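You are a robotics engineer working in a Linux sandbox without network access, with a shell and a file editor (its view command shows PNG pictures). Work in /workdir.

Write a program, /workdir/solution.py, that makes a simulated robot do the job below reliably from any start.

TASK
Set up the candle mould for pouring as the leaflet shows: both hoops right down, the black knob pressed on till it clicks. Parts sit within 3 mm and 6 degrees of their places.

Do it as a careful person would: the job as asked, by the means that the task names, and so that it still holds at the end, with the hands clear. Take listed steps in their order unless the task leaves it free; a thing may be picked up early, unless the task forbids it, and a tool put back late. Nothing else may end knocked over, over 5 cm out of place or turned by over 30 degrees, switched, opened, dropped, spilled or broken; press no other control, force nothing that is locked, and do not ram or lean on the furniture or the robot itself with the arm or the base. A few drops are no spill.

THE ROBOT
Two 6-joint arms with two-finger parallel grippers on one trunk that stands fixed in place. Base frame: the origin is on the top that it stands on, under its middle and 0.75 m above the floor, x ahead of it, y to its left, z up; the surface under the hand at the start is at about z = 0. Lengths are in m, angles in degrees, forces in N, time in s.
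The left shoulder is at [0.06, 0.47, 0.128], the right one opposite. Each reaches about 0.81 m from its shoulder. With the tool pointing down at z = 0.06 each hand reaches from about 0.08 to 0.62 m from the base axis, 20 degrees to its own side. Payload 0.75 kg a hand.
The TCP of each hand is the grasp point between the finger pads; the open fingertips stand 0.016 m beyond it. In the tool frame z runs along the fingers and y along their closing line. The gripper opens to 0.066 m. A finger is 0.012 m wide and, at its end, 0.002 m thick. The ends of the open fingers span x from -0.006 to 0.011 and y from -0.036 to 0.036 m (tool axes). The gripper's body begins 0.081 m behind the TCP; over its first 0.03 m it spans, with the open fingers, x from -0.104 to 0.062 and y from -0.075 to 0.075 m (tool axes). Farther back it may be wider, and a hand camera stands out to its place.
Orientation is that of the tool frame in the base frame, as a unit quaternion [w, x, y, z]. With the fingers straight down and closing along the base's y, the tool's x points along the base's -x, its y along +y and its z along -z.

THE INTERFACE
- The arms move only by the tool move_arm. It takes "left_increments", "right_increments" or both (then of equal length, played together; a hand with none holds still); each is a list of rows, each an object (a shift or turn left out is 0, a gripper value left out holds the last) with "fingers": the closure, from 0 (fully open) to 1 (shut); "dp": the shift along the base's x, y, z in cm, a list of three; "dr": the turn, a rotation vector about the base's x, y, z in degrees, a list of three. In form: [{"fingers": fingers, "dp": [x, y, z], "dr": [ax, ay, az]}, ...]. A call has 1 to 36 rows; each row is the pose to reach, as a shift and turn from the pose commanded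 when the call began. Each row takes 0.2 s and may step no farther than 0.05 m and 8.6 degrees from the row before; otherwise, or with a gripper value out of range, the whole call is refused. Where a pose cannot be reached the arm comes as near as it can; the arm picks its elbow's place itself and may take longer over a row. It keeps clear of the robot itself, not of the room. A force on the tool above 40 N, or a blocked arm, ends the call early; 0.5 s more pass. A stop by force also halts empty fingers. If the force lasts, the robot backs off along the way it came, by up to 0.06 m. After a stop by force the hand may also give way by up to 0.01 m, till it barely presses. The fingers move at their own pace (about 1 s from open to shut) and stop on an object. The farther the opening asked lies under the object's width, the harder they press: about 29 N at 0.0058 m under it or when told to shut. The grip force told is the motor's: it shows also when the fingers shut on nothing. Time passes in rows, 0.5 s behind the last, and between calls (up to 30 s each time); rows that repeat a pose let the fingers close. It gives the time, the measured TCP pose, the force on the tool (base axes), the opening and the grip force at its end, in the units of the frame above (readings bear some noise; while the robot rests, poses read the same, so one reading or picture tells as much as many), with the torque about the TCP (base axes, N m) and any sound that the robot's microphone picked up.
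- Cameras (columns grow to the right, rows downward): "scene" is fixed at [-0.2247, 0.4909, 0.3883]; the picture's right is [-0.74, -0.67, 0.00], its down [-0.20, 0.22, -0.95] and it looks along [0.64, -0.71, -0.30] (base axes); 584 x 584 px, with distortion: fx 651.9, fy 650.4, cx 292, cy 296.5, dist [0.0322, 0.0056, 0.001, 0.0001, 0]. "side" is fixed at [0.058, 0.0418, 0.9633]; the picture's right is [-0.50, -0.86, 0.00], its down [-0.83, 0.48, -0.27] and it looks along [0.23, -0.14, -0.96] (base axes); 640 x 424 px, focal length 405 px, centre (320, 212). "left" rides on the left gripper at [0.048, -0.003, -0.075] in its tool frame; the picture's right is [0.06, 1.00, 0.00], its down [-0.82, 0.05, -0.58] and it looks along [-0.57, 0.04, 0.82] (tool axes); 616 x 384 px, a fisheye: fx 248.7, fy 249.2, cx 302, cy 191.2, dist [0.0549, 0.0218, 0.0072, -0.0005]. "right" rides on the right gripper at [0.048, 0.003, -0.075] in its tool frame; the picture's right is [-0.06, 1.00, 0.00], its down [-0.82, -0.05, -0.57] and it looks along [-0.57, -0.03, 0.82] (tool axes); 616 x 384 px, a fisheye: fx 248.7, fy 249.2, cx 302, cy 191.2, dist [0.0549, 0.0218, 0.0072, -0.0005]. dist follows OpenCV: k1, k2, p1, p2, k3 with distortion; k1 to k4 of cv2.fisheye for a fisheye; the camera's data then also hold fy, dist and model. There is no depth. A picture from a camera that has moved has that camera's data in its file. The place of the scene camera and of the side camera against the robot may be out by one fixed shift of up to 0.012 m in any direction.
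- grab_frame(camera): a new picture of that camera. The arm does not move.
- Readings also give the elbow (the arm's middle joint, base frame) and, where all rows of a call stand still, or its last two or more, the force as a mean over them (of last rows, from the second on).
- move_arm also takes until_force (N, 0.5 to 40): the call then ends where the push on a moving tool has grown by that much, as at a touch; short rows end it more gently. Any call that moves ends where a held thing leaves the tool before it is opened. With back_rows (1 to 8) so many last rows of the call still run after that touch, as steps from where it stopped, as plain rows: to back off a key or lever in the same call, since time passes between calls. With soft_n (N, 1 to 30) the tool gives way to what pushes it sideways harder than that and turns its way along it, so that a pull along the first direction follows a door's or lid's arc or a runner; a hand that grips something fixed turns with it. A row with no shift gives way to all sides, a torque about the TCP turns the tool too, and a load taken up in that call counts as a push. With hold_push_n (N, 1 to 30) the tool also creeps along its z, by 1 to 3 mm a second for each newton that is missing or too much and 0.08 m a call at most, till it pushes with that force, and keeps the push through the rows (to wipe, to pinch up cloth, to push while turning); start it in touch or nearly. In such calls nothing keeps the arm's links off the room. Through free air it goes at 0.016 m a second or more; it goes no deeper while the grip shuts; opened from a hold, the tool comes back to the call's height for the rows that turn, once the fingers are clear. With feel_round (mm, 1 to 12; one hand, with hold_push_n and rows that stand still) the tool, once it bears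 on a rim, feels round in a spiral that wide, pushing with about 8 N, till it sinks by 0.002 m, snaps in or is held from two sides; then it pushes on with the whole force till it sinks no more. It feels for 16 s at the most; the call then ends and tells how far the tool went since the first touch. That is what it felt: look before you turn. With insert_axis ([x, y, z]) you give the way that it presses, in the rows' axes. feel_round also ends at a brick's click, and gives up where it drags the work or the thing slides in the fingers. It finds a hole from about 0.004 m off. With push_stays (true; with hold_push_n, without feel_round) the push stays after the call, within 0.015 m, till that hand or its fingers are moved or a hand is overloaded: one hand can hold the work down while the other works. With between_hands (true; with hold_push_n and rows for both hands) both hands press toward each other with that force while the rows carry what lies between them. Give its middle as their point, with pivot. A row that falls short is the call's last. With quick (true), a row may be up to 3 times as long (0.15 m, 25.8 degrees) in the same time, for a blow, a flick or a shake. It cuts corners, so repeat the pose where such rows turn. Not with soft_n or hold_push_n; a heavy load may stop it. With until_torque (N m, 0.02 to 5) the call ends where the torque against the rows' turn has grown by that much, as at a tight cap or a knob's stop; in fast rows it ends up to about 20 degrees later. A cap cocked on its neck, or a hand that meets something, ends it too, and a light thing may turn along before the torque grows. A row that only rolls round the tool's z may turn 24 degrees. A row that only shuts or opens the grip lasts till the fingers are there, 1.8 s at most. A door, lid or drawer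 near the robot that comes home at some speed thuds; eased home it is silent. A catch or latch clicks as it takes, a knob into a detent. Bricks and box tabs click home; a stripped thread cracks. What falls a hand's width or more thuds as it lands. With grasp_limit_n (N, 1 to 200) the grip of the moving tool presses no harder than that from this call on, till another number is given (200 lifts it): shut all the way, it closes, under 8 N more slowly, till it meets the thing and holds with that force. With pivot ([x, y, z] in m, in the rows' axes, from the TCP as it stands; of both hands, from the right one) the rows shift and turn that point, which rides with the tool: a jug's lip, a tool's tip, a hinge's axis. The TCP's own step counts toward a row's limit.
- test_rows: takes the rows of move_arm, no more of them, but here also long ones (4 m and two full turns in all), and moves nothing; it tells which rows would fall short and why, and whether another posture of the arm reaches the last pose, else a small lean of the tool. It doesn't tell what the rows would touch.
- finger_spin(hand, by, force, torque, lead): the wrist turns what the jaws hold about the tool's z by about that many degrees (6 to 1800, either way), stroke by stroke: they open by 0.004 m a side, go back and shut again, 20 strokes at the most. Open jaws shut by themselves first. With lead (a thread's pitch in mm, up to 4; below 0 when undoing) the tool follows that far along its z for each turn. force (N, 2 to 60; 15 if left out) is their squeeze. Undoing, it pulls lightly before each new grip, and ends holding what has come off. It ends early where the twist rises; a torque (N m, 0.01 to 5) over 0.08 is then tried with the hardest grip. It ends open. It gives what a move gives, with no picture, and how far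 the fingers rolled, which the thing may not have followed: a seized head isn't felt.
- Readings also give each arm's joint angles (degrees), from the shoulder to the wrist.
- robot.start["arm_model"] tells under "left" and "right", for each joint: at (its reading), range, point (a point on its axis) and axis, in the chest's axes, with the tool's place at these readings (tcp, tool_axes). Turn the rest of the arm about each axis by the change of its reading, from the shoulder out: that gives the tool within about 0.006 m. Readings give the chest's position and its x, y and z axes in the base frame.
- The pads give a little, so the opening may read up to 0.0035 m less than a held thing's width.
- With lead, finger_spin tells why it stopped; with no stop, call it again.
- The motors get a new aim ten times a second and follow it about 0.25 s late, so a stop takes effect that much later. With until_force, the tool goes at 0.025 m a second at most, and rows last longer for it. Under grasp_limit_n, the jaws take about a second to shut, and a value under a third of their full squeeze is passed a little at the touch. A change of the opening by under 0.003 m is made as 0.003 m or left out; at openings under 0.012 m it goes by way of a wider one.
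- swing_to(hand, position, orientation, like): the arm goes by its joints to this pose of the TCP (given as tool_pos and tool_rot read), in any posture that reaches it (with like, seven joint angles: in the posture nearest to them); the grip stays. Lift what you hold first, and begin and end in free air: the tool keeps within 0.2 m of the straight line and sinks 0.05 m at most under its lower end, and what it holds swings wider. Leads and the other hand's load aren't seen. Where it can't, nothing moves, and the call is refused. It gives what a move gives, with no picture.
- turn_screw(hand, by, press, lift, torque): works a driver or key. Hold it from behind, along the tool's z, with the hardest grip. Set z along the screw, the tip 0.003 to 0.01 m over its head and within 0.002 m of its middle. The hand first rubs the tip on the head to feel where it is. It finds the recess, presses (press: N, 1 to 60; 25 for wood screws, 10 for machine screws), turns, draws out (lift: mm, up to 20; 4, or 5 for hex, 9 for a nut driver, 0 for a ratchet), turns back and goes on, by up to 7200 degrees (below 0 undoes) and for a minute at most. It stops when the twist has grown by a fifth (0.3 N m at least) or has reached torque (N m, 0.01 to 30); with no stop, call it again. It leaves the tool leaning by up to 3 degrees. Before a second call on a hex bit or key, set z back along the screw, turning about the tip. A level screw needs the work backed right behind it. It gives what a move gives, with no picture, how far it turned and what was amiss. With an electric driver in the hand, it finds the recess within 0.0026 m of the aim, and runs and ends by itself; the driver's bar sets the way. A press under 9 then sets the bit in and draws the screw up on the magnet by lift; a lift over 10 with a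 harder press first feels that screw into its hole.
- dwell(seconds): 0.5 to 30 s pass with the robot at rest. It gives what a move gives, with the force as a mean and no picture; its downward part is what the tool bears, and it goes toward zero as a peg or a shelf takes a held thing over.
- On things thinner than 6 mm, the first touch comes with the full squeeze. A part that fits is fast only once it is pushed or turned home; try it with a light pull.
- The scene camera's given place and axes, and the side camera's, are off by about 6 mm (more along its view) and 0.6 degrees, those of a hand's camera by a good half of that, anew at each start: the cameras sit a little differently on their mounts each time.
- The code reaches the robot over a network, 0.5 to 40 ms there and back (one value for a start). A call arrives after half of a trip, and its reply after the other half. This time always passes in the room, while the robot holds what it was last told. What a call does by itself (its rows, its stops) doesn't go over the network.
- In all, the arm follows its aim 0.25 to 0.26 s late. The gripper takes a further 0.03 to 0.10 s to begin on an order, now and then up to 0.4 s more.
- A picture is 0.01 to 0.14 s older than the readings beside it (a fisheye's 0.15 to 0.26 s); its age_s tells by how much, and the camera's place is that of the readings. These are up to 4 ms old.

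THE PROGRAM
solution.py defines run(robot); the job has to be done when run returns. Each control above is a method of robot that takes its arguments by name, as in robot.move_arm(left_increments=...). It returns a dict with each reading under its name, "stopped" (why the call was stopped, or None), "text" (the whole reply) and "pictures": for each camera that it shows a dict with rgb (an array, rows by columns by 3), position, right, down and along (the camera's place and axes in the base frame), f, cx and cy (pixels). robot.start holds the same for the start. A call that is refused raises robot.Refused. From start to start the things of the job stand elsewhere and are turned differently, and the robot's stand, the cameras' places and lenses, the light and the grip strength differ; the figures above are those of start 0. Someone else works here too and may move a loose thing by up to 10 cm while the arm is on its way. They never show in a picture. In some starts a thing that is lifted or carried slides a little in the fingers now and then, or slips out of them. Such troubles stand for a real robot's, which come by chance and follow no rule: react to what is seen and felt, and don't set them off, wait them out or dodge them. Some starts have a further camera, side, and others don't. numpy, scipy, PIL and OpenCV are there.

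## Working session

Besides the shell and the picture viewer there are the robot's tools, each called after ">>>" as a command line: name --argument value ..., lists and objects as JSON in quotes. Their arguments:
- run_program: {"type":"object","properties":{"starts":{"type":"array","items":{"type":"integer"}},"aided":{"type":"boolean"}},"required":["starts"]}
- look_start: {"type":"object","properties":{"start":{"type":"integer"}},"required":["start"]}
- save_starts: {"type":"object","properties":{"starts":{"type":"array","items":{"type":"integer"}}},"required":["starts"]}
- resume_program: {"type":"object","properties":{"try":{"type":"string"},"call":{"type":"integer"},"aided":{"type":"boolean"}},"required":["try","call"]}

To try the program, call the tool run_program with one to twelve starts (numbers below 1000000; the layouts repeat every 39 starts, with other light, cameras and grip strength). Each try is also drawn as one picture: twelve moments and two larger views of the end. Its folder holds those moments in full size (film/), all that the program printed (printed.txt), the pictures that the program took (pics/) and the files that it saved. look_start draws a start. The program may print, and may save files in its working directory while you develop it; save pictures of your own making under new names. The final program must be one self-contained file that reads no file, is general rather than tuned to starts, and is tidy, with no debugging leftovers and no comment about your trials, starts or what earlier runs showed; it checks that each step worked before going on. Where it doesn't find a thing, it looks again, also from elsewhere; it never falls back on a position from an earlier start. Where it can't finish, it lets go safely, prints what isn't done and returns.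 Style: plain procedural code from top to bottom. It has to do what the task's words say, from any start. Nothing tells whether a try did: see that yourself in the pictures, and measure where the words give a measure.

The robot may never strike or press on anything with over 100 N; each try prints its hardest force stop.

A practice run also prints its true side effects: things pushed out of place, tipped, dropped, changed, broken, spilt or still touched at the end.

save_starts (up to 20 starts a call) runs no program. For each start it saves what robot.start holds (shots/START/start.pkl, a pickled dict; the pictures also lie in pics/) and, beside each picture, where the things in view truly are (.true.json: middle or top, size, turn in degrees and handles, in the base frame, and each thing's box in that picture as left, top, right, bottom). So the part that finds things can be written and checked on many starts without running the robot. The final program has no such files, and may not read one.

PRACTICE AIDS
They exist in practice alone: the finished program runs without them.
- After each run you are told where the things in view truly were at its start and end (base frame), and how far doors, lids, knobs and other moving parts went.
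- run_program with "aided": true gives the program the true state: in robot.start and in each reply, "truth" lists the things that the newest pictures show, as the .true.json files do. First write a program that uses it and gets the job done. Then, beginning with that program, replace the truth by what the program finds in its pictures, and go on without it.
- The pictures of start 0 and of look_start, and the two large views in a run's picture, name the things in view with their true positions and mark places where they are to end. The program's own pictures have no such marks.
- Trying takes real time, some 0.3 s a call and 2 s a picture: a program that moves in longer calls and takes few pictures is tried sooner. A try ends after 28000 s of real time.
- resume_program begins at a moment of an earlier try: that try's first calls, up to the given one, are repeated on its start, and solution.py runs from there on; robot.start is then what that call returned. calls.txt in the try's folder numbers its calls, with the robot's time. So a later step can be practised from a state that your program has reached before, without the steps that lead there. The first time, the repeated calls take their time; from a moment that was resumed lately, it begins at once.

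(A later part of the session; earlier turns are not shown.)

```bash
cd /workdir; sed -n 1,620p solution.py
```

```text
"""Assemble the candle mould: pin, two halves, both hoops, collar, bar and knob.

All places are in the board's frame: the origin is on the table under the middle of the
mould base, x points away from the robot, y to its left and z up.  Shapes are given in mm,
everything else in metres and radians.
"""
import cv2
import numpy as np
from scipy.linalg import block_diag
from scipy.spatial import ConvexHull, cKDTree
from scipy.spatial.transform import Rotation

MM = 0.001
DEG = np.pi / 180
UP = np.array([0.0, 0.0, 1.0])


# ---------------------------------------------------------------- geometry

def rx(a):
    return np.array([[1, 0, 0], [0, np.cos(a), -np.sin(a)], [0, np.sin(a), np.cos(a)]])


def ry(a):
    return np.array([[np.cos(a), 0, np.sin(a)], [0, 1, 0], [-np.sin(a), 0, np.cos(a)]])


def rz(a):
    return np.array([[np.cos(a), -np.sin(a), 0], [np.sin(a), np.cos(a), 0], [0, 0, 1]])


def turn(vector):
    return Rotation.from_rotvec(vector).as_matrix()


def rotvec(R):
    return Rotation.from_matrix(R).as_rotvec()


def norm(v):
    return np.linalg.norm(v, axis=-1)


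def wrap(angle):
    return (angle + np.pi) % (2 * np.pi) - np.pi


def hull(points, tone, lines=()):
    """A convex solid; lines are those of its edges that show in a picture."""
    points = np.array(points, float) * MM
    mid = points.mean(0)
    return dict(planes=np.unique(ConvexHull(points).equations.round(9), axis=0), tone=tone,
                lines=list(np.array(lines, float) * MM), mid=mid, size=norm(points - mid).max())


def box(x0, x1, y0, y1, z0, z1, tone, lines=None):
    corners = [(x, y, z) for x in (x0, x1) for y in (y0, y1) for z in (z0, z1)]
    if lines is None:
        lines = [(corners[i], corners[i | b]) for i in range(8) for b in (1, 2, 4) if not i & b]
    return hull(corners, tone, lines)


def lathe(profile, tone, at=(0, 0), half=False):
    """A solid of revolution from (radius, height) pairs; a half one lies on the side of +x."""
    P = np.array(profile, float) * MM
    low, high = P[:, 1].min(), P[:, 1].max()
    at = np.r_[at, 0] * MM
    lines = [np.array([(0, s * a[0], a[1]), (0, s * b[0], b[1])])
             for s in (-1, 1) for a, b in zip(P, np.roll(P, -1, 0)) if half]
    return dict(profile=P, lines=lines, tone=tone, at=at, half=half,
                mid=at + UP * (low + high) / 2, size=np.hypot(P[:, 0].max(), (high - low) / 2))


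def body(solids, p=(0, 0, 0), R=np.eye(3)):
    return dict(solids=solids, p=np.array(p, float), R=np.array(R, float))


def world(b, X):
    return np.asarray(X) @ b["R"].T + b["p"]


def local(b, X):
    return (np.asarray(X) - b["p"]) @ b["R"]


def carried(frame, b):
    """The body b, given in the frame's axes, in the board's."""
    return dict(b, p=world(frame, b["p"]), R=frame["R"] @ b["R"])


def relative(frame, b):
    """The body b, given in the board's axes, in the frame's."""
    return dict(b, p=local(frame, b["p"]), R=frame["R"].T @ b["R"])


def turned(b, R, pivot, shift=0):
    return dict(b, R=R @ b["R"], p=pivot + R @ (b["p"] - pivot) + shift)


def lathe_hits(s, o, d):
    o = o - s["at"]
    P, Q = s["profile"], np.roll(s["profile"], -1, 0)
    dx, dy, dz = d[:, 0:1], d[:, 1:2], d[:, 2:3] + 1e-12
    flat = P[:, 1] == Q[:, 1]
    t = (P[flat, 1] - o[2]) / dz
    r = np.hypot(o[0] + t * dx, o[1] + t * dy)
    hits = [np.where((r - P[flat, 0]) * (r - Q[flat, 0]) <= 0, t, np.inf)]
    walls = ~flat & (P[:, 0] + Q[:, 0] > 0)
    A, B = P[walls], Q[walls]
    slope = (B[:, 0] - A[:, 0]) / (B[:, 1] - A[:, 1])
    r0 = A[:, 0] + slope * (o[2] - A[:, 1])
    a = dx * dx + dy * dy - (slope * dz) ** 2 + 1e-15
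    b = o[0] * dx + o[1] * dy - r0 * slope * dz
    disc = b * b - a * (o[0] ** 2 + o[1] ** 2 - r0 * r0)
    for sign in (-1, 1):
        t = (-b + sign * np.sqrt(np.maximum(disc, 0))) / a
        z = o[2] + t * dz
        hits.append(np.where((disc >= 0) & ((z - A[:, 1]) * (z - B[:, 1]) <= 0), t, np.inf))
    t = np.hstack(hits)
    t[t <= 0] = np.inf
    if s["half"]:
        t[o[0] + np.minimum(t, 99) * dx < 0] = np.inf
        cut = -o[0] / (dx + 1e-12)
        r, z = np.abs(o[1] + cut * dy), o[2] + cut * dz
        crossed = ((A[:, 1] > z) != (B[:, 1] > z)) & (r < A[:, 0] + slope * (z - A[:, 1]))
        inside = crossed.sum(1, keepdims=True) % 2 == 1
        t = np.hstack([t, np.where(inside & (cut > 0), cut, np.inf)])
    return t.min(1)


def hull_hits(s, o, d):
    n, c = s["planes"][:, :3], s["planes"][:, 3]
    facing = d @ n.T
    t = -(n @ o + c) / np.where(facing == 0, 1e-12, facing)
    enter = np.where(facing < 0, t, 0).max(1)
    leave = np.where(facing >= 0, t, np.inf).min(1)
    return np.where(enter <= leave, enter, np.inf)


def cast(bodies, eye, rays):
    """How far each ray from the eye goes, and the tone of what it meets."""
    depth = np.full(len(rays), np.inf)
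    tone = np.full(len(rays), "", dtype="U8")
    for b in bodies:
        o, d = local(b, eye), rays @ b["R"]
        for s in b["solids"]:
            v = s["mid"] - o
            along = d @ v
            near = np.flatnonzero((v @ v - along ** 2 <= (1.01 * s["size"]) ** 2) & (along > -s["size"]))
            if len(near):
                t = (hull_hits if "planes" in s else lathe_hits)(s, o, d[near])
                first = t < depth[near]
                depth[near[first]], tone[near[first]] = t[first], s["tone"]
    return depth, tone


def outline(b, eye, step):
    """Points and tangents along a body's edges and silhouettes, a viewing angle of step apart."""
    o = local(b, eye)
    points, tangents = [], []
    for s in b["solids"]:
        lines = list(s["lines"])
        gap = step * max(norm(s["mid"] - o), 0.05)
        if "profile" in s:
            e = o - s["at"]
            for (r, z), (r1, z1) in zip(s["profile"], np.roll(s["profile"], -1, 0)):
                if r > 0:
                    n = max(8, int(2 * np.pi * r / gap))
                    a = (np.arange(n) + 0.5) * 2 * np.pi / n
                    a = a[np.cos(a) > 0] if s["half"] else a
                    points.append(np.c_[r * np.cos(a), r * np.sin(a), 0 * a + z] + s["at"])
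                    tangents.append(np.c_[-np.sin(a), np.cos(a), 0 * a])
                if z1 > z and r + r1 > 0:
                    c = (r + (r1 - r) / (z1 - z) * (e[2] - z)) / (norm(e[:2]) + 1e-9)
                    for side in (-1, 1) if abs(c) < 1 else ():
                        a = np.arctan2(e[1], e[0]) + side * np.arccos(c)
                        u = np.array([np.cos(a), np.sin(a)])
                        if u[0] > 0 or not s["half"]:
                            lines.append(np.array([np.r_[r * u, z], np.r_[r1 * u, z1]]) + s["at"])
        for A, B in lines:
            length = norm(B - A)
            n = int(length / gap + 0.5)
            if n:
                points.append(A + np.outer((np.arange(n) + 0.5) / n, B - A))
                tangents.append(np.tile((B - A) / length, (n, 1)))
    return np.vstack(points), np.vstack(tangents)


def surface_points(b):
    """Points over a body's outside, some millimetres apart."""
    points = []
    for s in b["solids"]:
        if "profile" in s:
            for A, B in zip(s["profile"], np.roll(s["profile"], -1, 0)):
                for r, z in np.linspace(A, B, int(norm(B - A) / (7 * MM)) + 1, endpoint=False):
                    a = np.linspace(-1, 1, int(r / (1.2 * MM)) + 3) * (np.pi / 2 if s["half"] else np.pi)
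                    points.append(np.c_[r * np.cos(a), r * np.sin(a), 0 * a + z] + s["at"])
        elif s["tone"] != "green":
            points += [np.linspace(A, B, int(norm(B - A) / (7 * MM)) + 2) for A, B in s["lines"]]
    return world(b, np.vstack(points))


# ---------------------------------------------------------------- the kit's shapes

MAT, BASE_TOP = 9 * MM, 25 * MM
MAT_X, MAT_Y = (-148.5, 189), (-379, 379)
STANDS = [(70, 130, 24, 24, 21), (50, -225, 9, 12, 16)]
PEGS = [(-40, 138, 8.8, 18.8), (-40, 223, 8.8, 18.8), (70, 230, 2.3, 15), (50, -225, 2.8, 22)]


def loop(corners, z):
    return [((*a, z), (*b, z)) for a, b in zip(corners, corners[1:] + corners[:1])]


def board_solids():
    rim = [(MAT_X[i], MAT_Y[j]) for i, j in ((0, 0), (1, 0), (1, 1), (0, 1))]
    solids = [box(*MAT_X, *MAT_Y, 8.5, 8.8, "green", loop(rim, 9.4))]
    for sx, sy in ((1, 1), (1, -1), (-1, 1), (-1, -1)):
        bracket = [(sx * x, sy * y) for x, y in ((61, 61), (33, 61), (33, 53), (53, 53), (53, 33), (61, 33))]
        lines = loop(bracket, 9.4) + loop(bracket, 15) + [((*c, 9.4), (*c, 15)) for c in bracket]
        solids.append(box(sx * 33, sx * 61, sy * 53, sy * 61, 9.4, 15, "wood", lines))
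        solids.append(box(sx * 53, sx * 61, sy * 33, sy * 61, 9.4, 15, "wood", []))
    solids += [box(x - w, x + w, y - d, y + d, 9.4, top, "wood") for x, y, w, d, top in STANDS]
    solids += [lathe([(0, 9.4), (r, 9.4), (r, top), (0, top)], "wood", (x, y)) for x, y, r, top in PEGS]
    return solids


BOARD = board_solids()
BASE = [box(-52, 52, -52, 52, 9.4, 25, "black"),
        lathe([(23.8, 25), (31, 25), (31, 35), (25, 35), (23.8, 33)], "black"),
        lathe([(0, 25), (4.1, 25), (0, 25.01)], "hole")]
SHAPES = {
    "pin": [lathe([(0, 0), (3.55, 0), (3.55, 10), (17.3, 10), (17.3, 14), (15.5, 16), (3, 16),
                   (3, 154.5), (1.5, 156), (0, 156)], "steel")],
    "half": [lathe([(18, 0), (23, 0), (23, 60), (21, 62), (21, 100), (18, 100)], "steel", half=True)],
    "red": [lathe([(24.8, 0), (28.4, 0), (28.4, 16), (24.8, 16), (23.4, 14.2), (23.4, 1.8)], "red")],
    "blue": [lathe([(22.9, 0), (26.5, 0), (26.5, 16), (22.9, 16), (21.5, 14.2), (21.5, 1.8)], "blue")],
    "collar": [lathe([(23, 0), (26, 0), (26, 12), (29, 28), (25.3, 28), (18, 12.5), (18, 12),
                      (21.5, 12), (21.5, 1.5)], "white")],
    "bar": [lathe([(4.5, 0), (8, 0), (8, 14), (4.5, 14), (3.4, 12.5), (3.4, 1.5)], "brass"),
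            box(7.4, 33, -6, 6, 0, 6, "brass"), box(-33, -7.4, -6, 6, 0, 6, "brass")],
    "knob": [lathe([(0, 0), (9.9, 0), (9.9, 18), (7, 21), (0, 21)], "black")],
}

# One finger in the tool's axes, with y counted outward from its tip.
FINGER_EDGES = np.array([[(11.0, -0.2, 15.15), (-0.9, -0.2, 15.4)], [(-0.9, -0.2, 15.4), (-26.9, 7.0, -56.9)],
                         [(20.45, 26.7, -42.4), (10.0, 2.8, 11.05)], [(23.25, 8.65, -42.2), (24.5, 17.5, -42.9)],
                         [(13.55, 6.7, -46.8), (18.7, 7.35, -52.3)], [(14.6, 7.7, -55.9), (-2.4, 7.2, -56.1)],
                         [(1.1, 2.2, -5.8), (-18.3, 7.5, -59.4)]])
FINGER_HULLS = [np.array([(11.3, -0.4, 15.6), (-1, -0.4, 15.6), (11.3, 2, 15.6), (-1, 2, 15.6), (20, 4.5, -42),
                          (21, 27, -42.4), (-27.2, 6.7, -57), (-27.2, 27, -57)]),
                np.array([(x, y, z) for x, z in ((20, -38), (25.5, -43), (27.5, -52), (22, -66), (22, -90),
                                                 (-27, -90), (-27, -58), (0, -40)) for y in (6, 30)])]
FINGERS = {side: [hull(points * [1, side, 1], "finger") for points in FINGER_HULLS] for side in (-1, 1)}


def finger_bodies(tool, opening):
    return [body(FINGERS[side], world(tool, [0, side * opening / 2, 0]), tool["R"]) for side in (-1, 1)]


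# ---------------------------------------------------------------- pictures

def project(cam, X):
    Y = local(cam, X)
    r = np.hypot(Y[..., 0], Y[..., 1]) + 1e-12
    t = np.arctan2(r, Y[..., 2])
    t2, k = np.minimum(t, 1.5) ** 2, cam["dist"]
    scale = t * (1 + t2 * (k[0] + t2 * (k[1] + t2 * (k[2] + t2 * k[3])))) / r
    return Y[..., :2] * scale[..., None] * cam["focal"] + cam["centre"]


def rays_of(cam, uv):
    xy = (uv - cam["centre"]) / cam["focal"]
    d, k = norm(xy) + 1e-12, cam["dist"]
    t = d
    for _ in range(12):
        t2 = t * t
        t = 0.5 * t + 0.5 * d / (1 + t2 * (k[0] + t2 * (k[1] + t2 * (k[2] + t2 * k[3]))))
    return np.concatenate([xy * (np.sin(t) / d)[..., None], np.cos(t)[..., None]], -1) @ cam["R"].T


def in_view(cam, uv):
    return ((uv > 4) & (uv < cam["size"] - 5)).all(-1) & (norm(uv - cam["centre"]) < 295)


def sample(image, uv):
    flat = uv.reshape(-1, 2).astype(np.float32)
    grid = np.vstack([flat, np.zeros((1024 - len(flat) % 1024, 2), np.float32)]).reshape(-1, 1024, 2)
    out = cv2.remap(image, grid, None, cv2.INTER_LINEAR, borderMode=cv2.BORDER_REPLICATE)
    return out.reshape((-1,) + image.shape[2:])[:len(flat)].reshape(uv.shape[:-1] + image.shape[2:])


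def blur(image, sigma):
    return cv2.GaussianBlur(image.astype(np.float32), (0, 0), sigma)


def greenness(img):
    """1 on the mat and 0 elsewhere."""
    r, g, b = img.transpose(2, 0, 1)
    excess = np.minimum(g - r, 1.5 * (g - b)) / (g + 15)
    usual = np.median(excess[excess > 0.1]) if (excess > 0.1).sum() > 500 else 0.2
    return np.clip((excess / usual - 0.2) / 0.6, 0, 1).astype(np.float32)


def own_fingers(cam):
    return [carried(cam, finger) for finger in cam["fingers"]]


def select(edges, keep):
    return {key: value[keep] for key, value in edges.items()}


def face_down(b):
    """Whether a body is a half that lies on its cut faces.  Then its flanks mirror the ground and don't show."""
    return b.get("kind") == "half" and b["R"][2, 0] > 0.8


def seen_edges(cam, b, others, spacing=3.0):
    """The points of a body's edges that this camera sees, with the tones expected on both sides."""
    X, T = outline(b, cam["p"], spacing / cam["focal"][0])
    scene = [b] + others + own_fingers(cam)
    sight = world(b, X) - cam["p"]
    flank = face_down(b) & ((X[:, 0] < 8 * MM) | (np.abs(T[:, 2]) > 0.5))
    keep = np.flatnonzero(in_view(cam, project(cam, world(b, X))) & ~flank)
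    distance = norm(sight[keep])
    keep = keep[cast(scene, cam["p"], sight[keep] / distance[:, None])[0] > distance - 0.3 * MM]
    X, T = X[keep], T[keep]
    uv = project(cam, world(b, X))
    along = project(cam, world(b, X + 1e-5 * T)) - uv
    across = along[:, ::-1] * [-1, 1] / (norm(along)[:, None] + 1e-12)
    tone = cast(scene, cam["p"], rays_of(cam, np.vstack([uv - across, uv + across])))[1].reshape(2, -1).T
    to_green = (tone[:, 1] == "green").astype(float) - (tone[:, 0] == "green")
    return select(dict(X=X, uv=uv, across=across, tone=tone, to_green=to_green), (tone != "finger").all(1))


def colour_steps(cam, edges, reach):
    """The three strongest colour steps across each edge point: their offsets (px) and strengths."""
    s = np.arange(-reach - 1, reach + 1.01, 0.5)
    n = edges["across"]
    line = edges["uv"][:, None] + s[None, :, None] * n[:, None]
    profile = np.mean([sample(cam["img"], line + k * n[:, None, ::-1] * [1, -1]) for k in (-1, 0, 1)], 0)
    step = norm(profile[:, 2:] - profile[:, :-2])
    a, b, c = step[:, :-2], step[:, 1:-1], step[:, 2:]
    peak = np.where((b >= a) & (b > c), b, 0)
    i, k = np.arange(len(n))[:, None], np.argsort(-peak, axis=1)[:, :3]
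    offset = s[2:-2][k] + 0.25 * (a - c)[i, k] / np.minimum((a - 2 * b + c)[i, k], -1e-6)
    return np.where(peak[i, k] > 0, offset, 99), peak[i, k] / (3 + 0.04 * profile.mean((1, 2))[:, None])


def green_steps(cam, edges, reach):
    """As colour_steps, but only steps onto the mat count, and only the expected way round."""
    s = np.arange(-reach - 2, reach + 2.01)
    profile = sample(cam["green"], edges["uv"][:, None] + s[None, :, None] * edges["across"][:, None])
    step = (profile[:, 2:] - profile[:, :-2]) * edges["to_green"][:, None]
    a, b, c = step[:, :-2], step[:, 1:-1], step[:, 2:]
    peak = np.where((b >= a) & (b > c) & (b > 0.2), b, 0)
    k = np.argsort(-peak, axis=1)[:, :3]
    strength = np.take_along_axis(peak, k, 1)
    return np.where(strength > 0, s[2:-2][k], 99), 4 * strength


def match(moved, offset, strength, scale):
    """Pair each edge point with its likeliest step: the distance left and a weight."""
    left = moved[:, None] - offset
    weight = np.minimum(strength / 2, 1) ** 2 / (1 + (left / scale) ** 2) ** 2
    i, k = np.arange(len(left)), weight.argmax(1)
    return left[i, k], weight[i, k]


WIDE = [(green_steps, 40, 16)] * 2
COARSE = [(green_steps, 20, 8), (green_steps, 12, 4), (green_steps, 6, 2)]
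NEAR = [(colour_steps, 8, 3)]
FINE = [(colour_steps, 4, 1.5), (colour_steps, 3, 0.8), (colour_steps, 2, 0.8)]


def spread(turns, shifts, turn_axes=np.eye(3), shift_axes=np.eye(3)):
    """A pose's covariance from its spread about (degrees) and along (mm) three axes."""
    axes = block_diag(turn_axes, shift_axes)
    return axes @ np.diag(np.r_[np.ones(3) * turns * DEG, np.ones(3) * shifts * MM] ** 2) @ axes.T


def refine(cams, b, others, cov, stages, pivot=np.zeros(3), prior=None):
    """Fit a body's pose to the edges in the pictures; cov is the prior's, about the body's point pivot."""
    b, prior, info = dict(b), prior or b, np.linalg.inv(cov)
    for finder, reach, scale in stages:
        found = []
        for cam in cams:
            edges = seen_edges(cam, b, others)
            if finder is green_steps:
                edges = select(edges, edges["to_green"] != 0)
            if len(edges["uv"]):
                found.append((cam, edges, *finder(cam, edges, reach)))
        for _ in range(4):
            centre = world(b, pivot)
            H, weights = info.copy(), np.zeros(0)
            g = info @ np.r_[rotvec(b["R"] @ prior["R"].T), centre - world(prior, pivot)]
            for cam, edges, offset, strength in found:
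                W = world(b, edges["X"])
                uv = project(cam, W)
                D = np.stack([((project(cam, W + 1e-5 * a) - uv) * edges["across"]).sum(1) for a in np.eye(3)], 1)
                J = 1e5 * np.c_[np.cross(W - centre, D), D] / max(scale, 1)
                left, weight = match(((uv - edges["uv"]) * edges["across"]).sum(1), offset, strength, scale)
                H += J.T @ (J * weight[:, None])
                g += J.T @ (weight * left) / max(scale, 1)
                weights = np.r_[weights, weight]
            step = -np.linalg.solve(H, g)
            b["R"] = turn(step[:3]) @ b["R"]
            b["p"] = centre + step[3:] - b["R"] @ pivot
    return dict(b, cov=np.linalg.inv(H), support=weights.sum(), fit=weights.sum() / (len(weights) + 5))


def grain(cam):
    """At each pixel, the direction of the colour step (as a doubled angle), of length 1 where it is clear."""
    if "grain" not in cam:
        img = blur(cam["img"], 0.7)
        gy, gx = np.gradient(img, axis=(0, 1))
        field = np.dstack([(gx * gx - gy * gy).sum(2), 2 * (gx * gy).sum(2)])
        field /= (norm(field) + (2 + 0.02 * img.mean(2)) ** 2)[..., None]
        cam["grain"] = blur(field, 0.6)
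    return cam["grain"]


def lattice(*axes):
    return np.stack(np.meshgrid(*axes, indexing="ij"), -1).reshape(-1, len(axes))


def span(reach, step):
    return np.arange(-int(reach / step), int(reach / step) + 1) * step


def best_shift(cams, b, others, pivot, turns, shifts):
    """The body, turned about a point and shifted in that one of these ways which lays it best on the edges."""
    score = np.zeros((len(turns), len(shifts)))
    for cam in cams:
        edges = seen_edges(cam, b, others, 5.0)
        nx, ny = edges["across"].T
        for i, R in enumerate(turn(turns)):
            uv = project(cam, (world(b, edges["X"]) - pivot) @ R.T + pivot + shifts[:, None])
            score[i] += (sample(grain(cam), uv) * np.c_[nx * nx - ny * ny, 2 * nx * ny]).sum((1, 2))
    i, k = np.unravel_index(score.argmax(), score.shape)
    return turned(b, turn(turns[i]), pivot, shifts[k])


def finger_points(opening, count):
    """Points on both fingers' edges, and the edges' directions; the far ones show only when well open."""
    edges = FINGER_EDGES[:count] * MM
    X = np.vstack([A + np.outer(np.linspace(0.08, 0.92, int(norm(B - A) / (1.2 * MM))), B - A) for A, B in edges])
    T = np.vstack([np.tile(B - A, (int(norm(B - A) / (1.2 * MM)), 1)) for A, B in edges])
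    X = X + [0, opening / 2, 0]
    return np.vstack([X, X * [1, -1, 1]]), np.vstack([T, T * [1, -1, 1]])


def fit_mount(cams, mount):
    """Where the camera truly sits on its hand, from the open fingers' edges: its offset and covariance."""
    def pixels(X, x):
        return project(dict(cams[0], R=turn(x[:3]) @ mount["R"], p=mount["p"] + x[3:]), X)

    def edges_at(count, x):
        X, T = finger_points(np.mean([cam["opening"] for cam in cams]), count)
        along = pixels(X + 1e-4 * T, x) - pixels(X, x)
        return dict(X=X, uv=pixels(X, x), across=along[:, ::-1] * [-1, 1] / norm(along)[:, None])

    dark = blur(np.mean([np.log(cam["img"].max(2) + 10) for cam in cams], 0), 2.0)
    edges = edges_at(3, np.zeros(6))
    outward = edges["across"] * np.repeat([3, -3], len(edges["X"]) // 2)[:, None]
    steps = np.arange(-10, 10.1, 1.25) * MM
    shifts = np.stack(np.meshgrid(steps, steps, steps), -1).reshape(-1, 1, 3)
    uv = pixels(edges["X"] - shifts, np.zeros(6))
    contrast = np.clip(sample(dark, uv + outward) - sample(dark, uv - outward), -0.6, 0.6)
    x = np.r_[0, 0, 0, shifts[(contrast * in_view(cams[0], uv)).sum(1).argmax(), 0]]
    info = np.linalg.inv(spread(0.3, 4))
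    for reach, scale in [(6, 2.5)] * 3 + [(4, 1.3)] * 3 + [(3, 0.8)] * 3:
        edges = edges_at(len(FINGER_EDGES), x)
        J = 1e6 * np.array([((pixels(edges["X"], x + 1e-6 * a) - edges["uv"]) * edges["across"]).sum(1)
                            for a in np.eye(6)]).T
        H, g = info.copy(), info @ x
        for cam in cams:
            left, weight = match(np.zeros(len(J)), *colour_steps(cam, edges, reach), scale)
            weight = weight * in_view(cam, edges["uv"]) / len(cams)
            H += J.T @ (J * weight[:, None])
            g += J.T @ (weight * left)
        x = x - np.linalg.solve(H, g)
    return x, np.linalg.inv(H)


def best_turn(cam, b, pivot):
    """The body, turned about a point by up to 8 degrees so that its outline best matches the mat's."""
    edges = seen_edges(cam, b, [], 5.0)
    edges = select(edges, edges["to_green"] != 0)
    W = world(b, edges["X"])
    moves = np.stack([1e4 * (project(cam, W + 1e-4 * np.cross(a, W - pivot)) - edges["uv"]) for a in np.eye(3)])
    angles = np.arange(-8, 8.1, 0.8) * DEG
    turns = np.stack(np.meshgrid(angles, angles, angles), -1).reshape(-1, 3)
    uv = edges["uv"] + np.tensordot(turns, moves, 1)
    green, side = blur(cam["green"], 2.0), 3 * edges["across"] * edges["to_green"][:, None]
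    return turned(b, turn(turns[(sample(green, uv + side) - sample(green, uv - side)).sum(1).argmax()]), pivot)


def plan_view(cam, image, grid, z):
    """The image as it falls on a level plane, and where that plane is in sight."""
    uv = project(cam, np.dstack([grid, np.full(grid.shape[:2], z)]))
    return sample(image, uv), in_view(cam, uv) & (sample(free_of_fingers(cam), uv) > 0.99)


def free_of_fingers(cam):
    if "free" not in cam:
        height, width = cam["green"].shape
        uv = np.stack(np.meshgrid(np.arange(0.0, width, 4), np.arange(0.0, height, 4)), -1) + 1.5
        free = np.isinf(cast(own_fingers(cam), cam["p"], rays_of(cam, uv).reshape(-1, 3))[0])
        free = cv2.erode(free.reshape(uv.shape[:2]).astype(np.float32), np.ones((3, 3)))
        cam["free"] = cv2.resize(free, (width, height))
    return cam["free"]


def ground_grid(centre, half_x, half_y, step):
    xs, ys = np.arange(-half_x, half_x, step), np.arange(-half_y, half_y, step)
    return np.stack(np.meshgrid(centre[0] + xs, centre[1] + ys, indexing="ij"), -1)


def spot_base(cam):
    """The likeliest place of the base, a square that is not green with mat all round it, and its score."""
    grid = ground_grid(cam["p"], 0.35, 0.4, 4 * MM)
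    green, seen = plan_view(cam, cam["green"], grid, 18 * MM)
    value = ((2 * green - 1) * seen).astype(np.float32)
    inner, gap, outer = (cv2.boxFilter(value, -1, (n, n), normalize=False) for n in (25, 31, 41))
    score = (outer - gap) / (41 ** 2 - 31 ** 2) - inner / 25 ** 2
    best = np.unravel_index(score.argmax(), score.shape)
    return grid[best], score[best]


# ---------------------------------------------------------------- the arms

HANDS = ("left", "right")
SHOULDER = {"left": np.array([0.06, 0.47, 0.128]), "right": np.array([0.06, -0.47, 0.128])}
JOINT_SIGN = {"left": np.array([-1, 1, 1, -1, 1, -1]), "right": np.ones(6)}
UPPER_ARM, FOREARM, WRIST_TO_TCP = np.array([0.05955, 0, 0.3]), 0.3, 0.1997
WRIST_TO_TOOL = np.array([[0, 0, 1.0], [0, 1, 0], [-1, 0, 0]])
LOWEST, HIGHEST = np.array([-120, -95, 10, -165, 8, -168]) * DEG, np.array([120, 66, 172, 165, 122, 168]) * DEG
FULL_OPENING = 0.066
TRUNK_GAP = 0.08

ARM = {hand: {} for hand in HANDS}
SCENE = {}
PARTS = {}
LAST_SEEN = {}


def chain(q):
    """The tool's pose seen from the shoulder, with each joint's axis and a point on it."""
    waist = rz(q[0])
    upper = waist @ ry(q[1])
    fore = upper @ ry(q[2] - np.pi / 2)
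    rolled = fore @ rx(q[3])
    hand = rolled @ ry(q[4]) @ rx(q[5])
    elbow = upper @ UPPER_ARM
    wrist = elbow + FOREARM * fore[:, 0]
    return dict(p=wrist + WRIST_TO_TCP * hand[:, 0], R=hand @ WRIST_TO_TOOL,
                axes=np.array([UP, waist[:, 1], waist[:, 1], fore[:, 0], rolled[:, 1], hand[:, 0]]),
                points=np.array([0 * UP, 0 * UP, elbow, wrist, wrist, wrist]))


def jacobian(links, point):
    """How the joints turn (first three rows) and shift a point that rides with the tool."""
    return np.c_[links["axes"], np.cross(links["axes"], point - links["points"])].T


def joints_for(p, R):
    """The joint angles for a tool pose seen from the shoulder; None where it is out of reach."""
    wrist = p - WRIST_TO_TCP * R[:, 2]
    d, upper = norm(wrist), norm(UPPER_ARM)
    if not 0.05 < d < upper + FOREARM:
        return None
    rise = np.arctan2(wrist[2], norm(wrist[:2])) + np.arccos((upper ** 2 + d * d - FOREARM ** 2) / (2 * upper * d))
    bend = np.arccos((upper ** 2 + FOREARM ** 2 - d * d) / (2 * upper * FOREARM))
    waist = np.arctan2(wrist[1], wrist[0])
    shoulder = np.pi / 2 - rise - np.arctan2(UPPER_ARM[0], UPPER_ARM[2])
    elbow = 1.5 * np.pi - shoulder - rise - bend
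    M = (rz(waist) @ ry(shoulder + elbow - np.pi / 2)).T @ R @ WRIST_TO_TOOL.T
    return np.array([waist, shoulder, elbow, np.arctan2(M[1, 0], -M[2, 0]),
                     np.arccos(np.clip(M[0, 0], -1, 1)), np.arctan2(M[0, 1], M[0, 2])])


def upright(yaw, tilt=0.0):
    """Fingers down and the camera looking along yaw; tilt swings the fingers that way too."""
    return rz(yaw) @ ry(-tilt) @ np.diag([-1.0, 1.0, -1.0])


def sag(q):
    """How far gravity draws each joint from its aim."""
    links = chain(q)
    elbow, wrist = links["points"][2:4]
    masses = [(elbow / 2, 0.8, 2), ((elbow + wrist) / 2, 0.75, 3), (wrist + 0.09 * links["R"][:, 2], 0.9, 6)]
    torque = sum(-9.81 * mass * jacobian(links, centre)[5] * (np.arange(6) < n) for centre, mass, n in masses)
    return 0.153 * DEG * torque


def heed(reply):
    """Take up a reply's readings; the joint angles are sharpened with the tool's pose."""
    for hand in HANDS:
        w, x, y, z = reply[hand + "_tool_rot"]
        p, R = reply[hand + "_tool_pos"] - SHOULDER[hand], Rotation.from_quat([x, y, z, w]).as_matrix()
        q = np.delete(reply[hand + "_joint angles"], 2) * DEG * JOINT_SIGN[hand]
        links = chain(q)
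        weight = 1 / np.repeat([6e-4, 5e-5, 8e-4], [3, 3, 6])
        A = np.vstack([jacobian(links, links["p"]), np.eye(6)]) * weight[:, None]
        b = np.r_[rotvec(R @ links["R"].T), p - links["p"], np.zeros(6)] * weight
        ARM[hand].update(q=q + np.linalg.lstsq(A, b, rcond=None)[0], opening=reply[hand + "_opening"])
    SCENE["heard"] += reply["text"].partition("heard:")[2].split("\n")[0]
    return reply


def wake(robot):
    """Set up each arm as the readings have it, before anything is known of the board."""
    PARTS.clear()
    LAST_SEEN.clear()
    SCENE.update(board=body(BOARD), base=body(BASE), heard="")
    heed(robot.start)
    for hand in HANDS:
        arm, picture, model = ARM[hand], robot.start["pictures"][hand], robot.start["arm_model"][hand]
        tool = dict(p=np.array(robot.start[hand + "_tool_pos"]), R=np.array(model["tool_axes"]).T)
```

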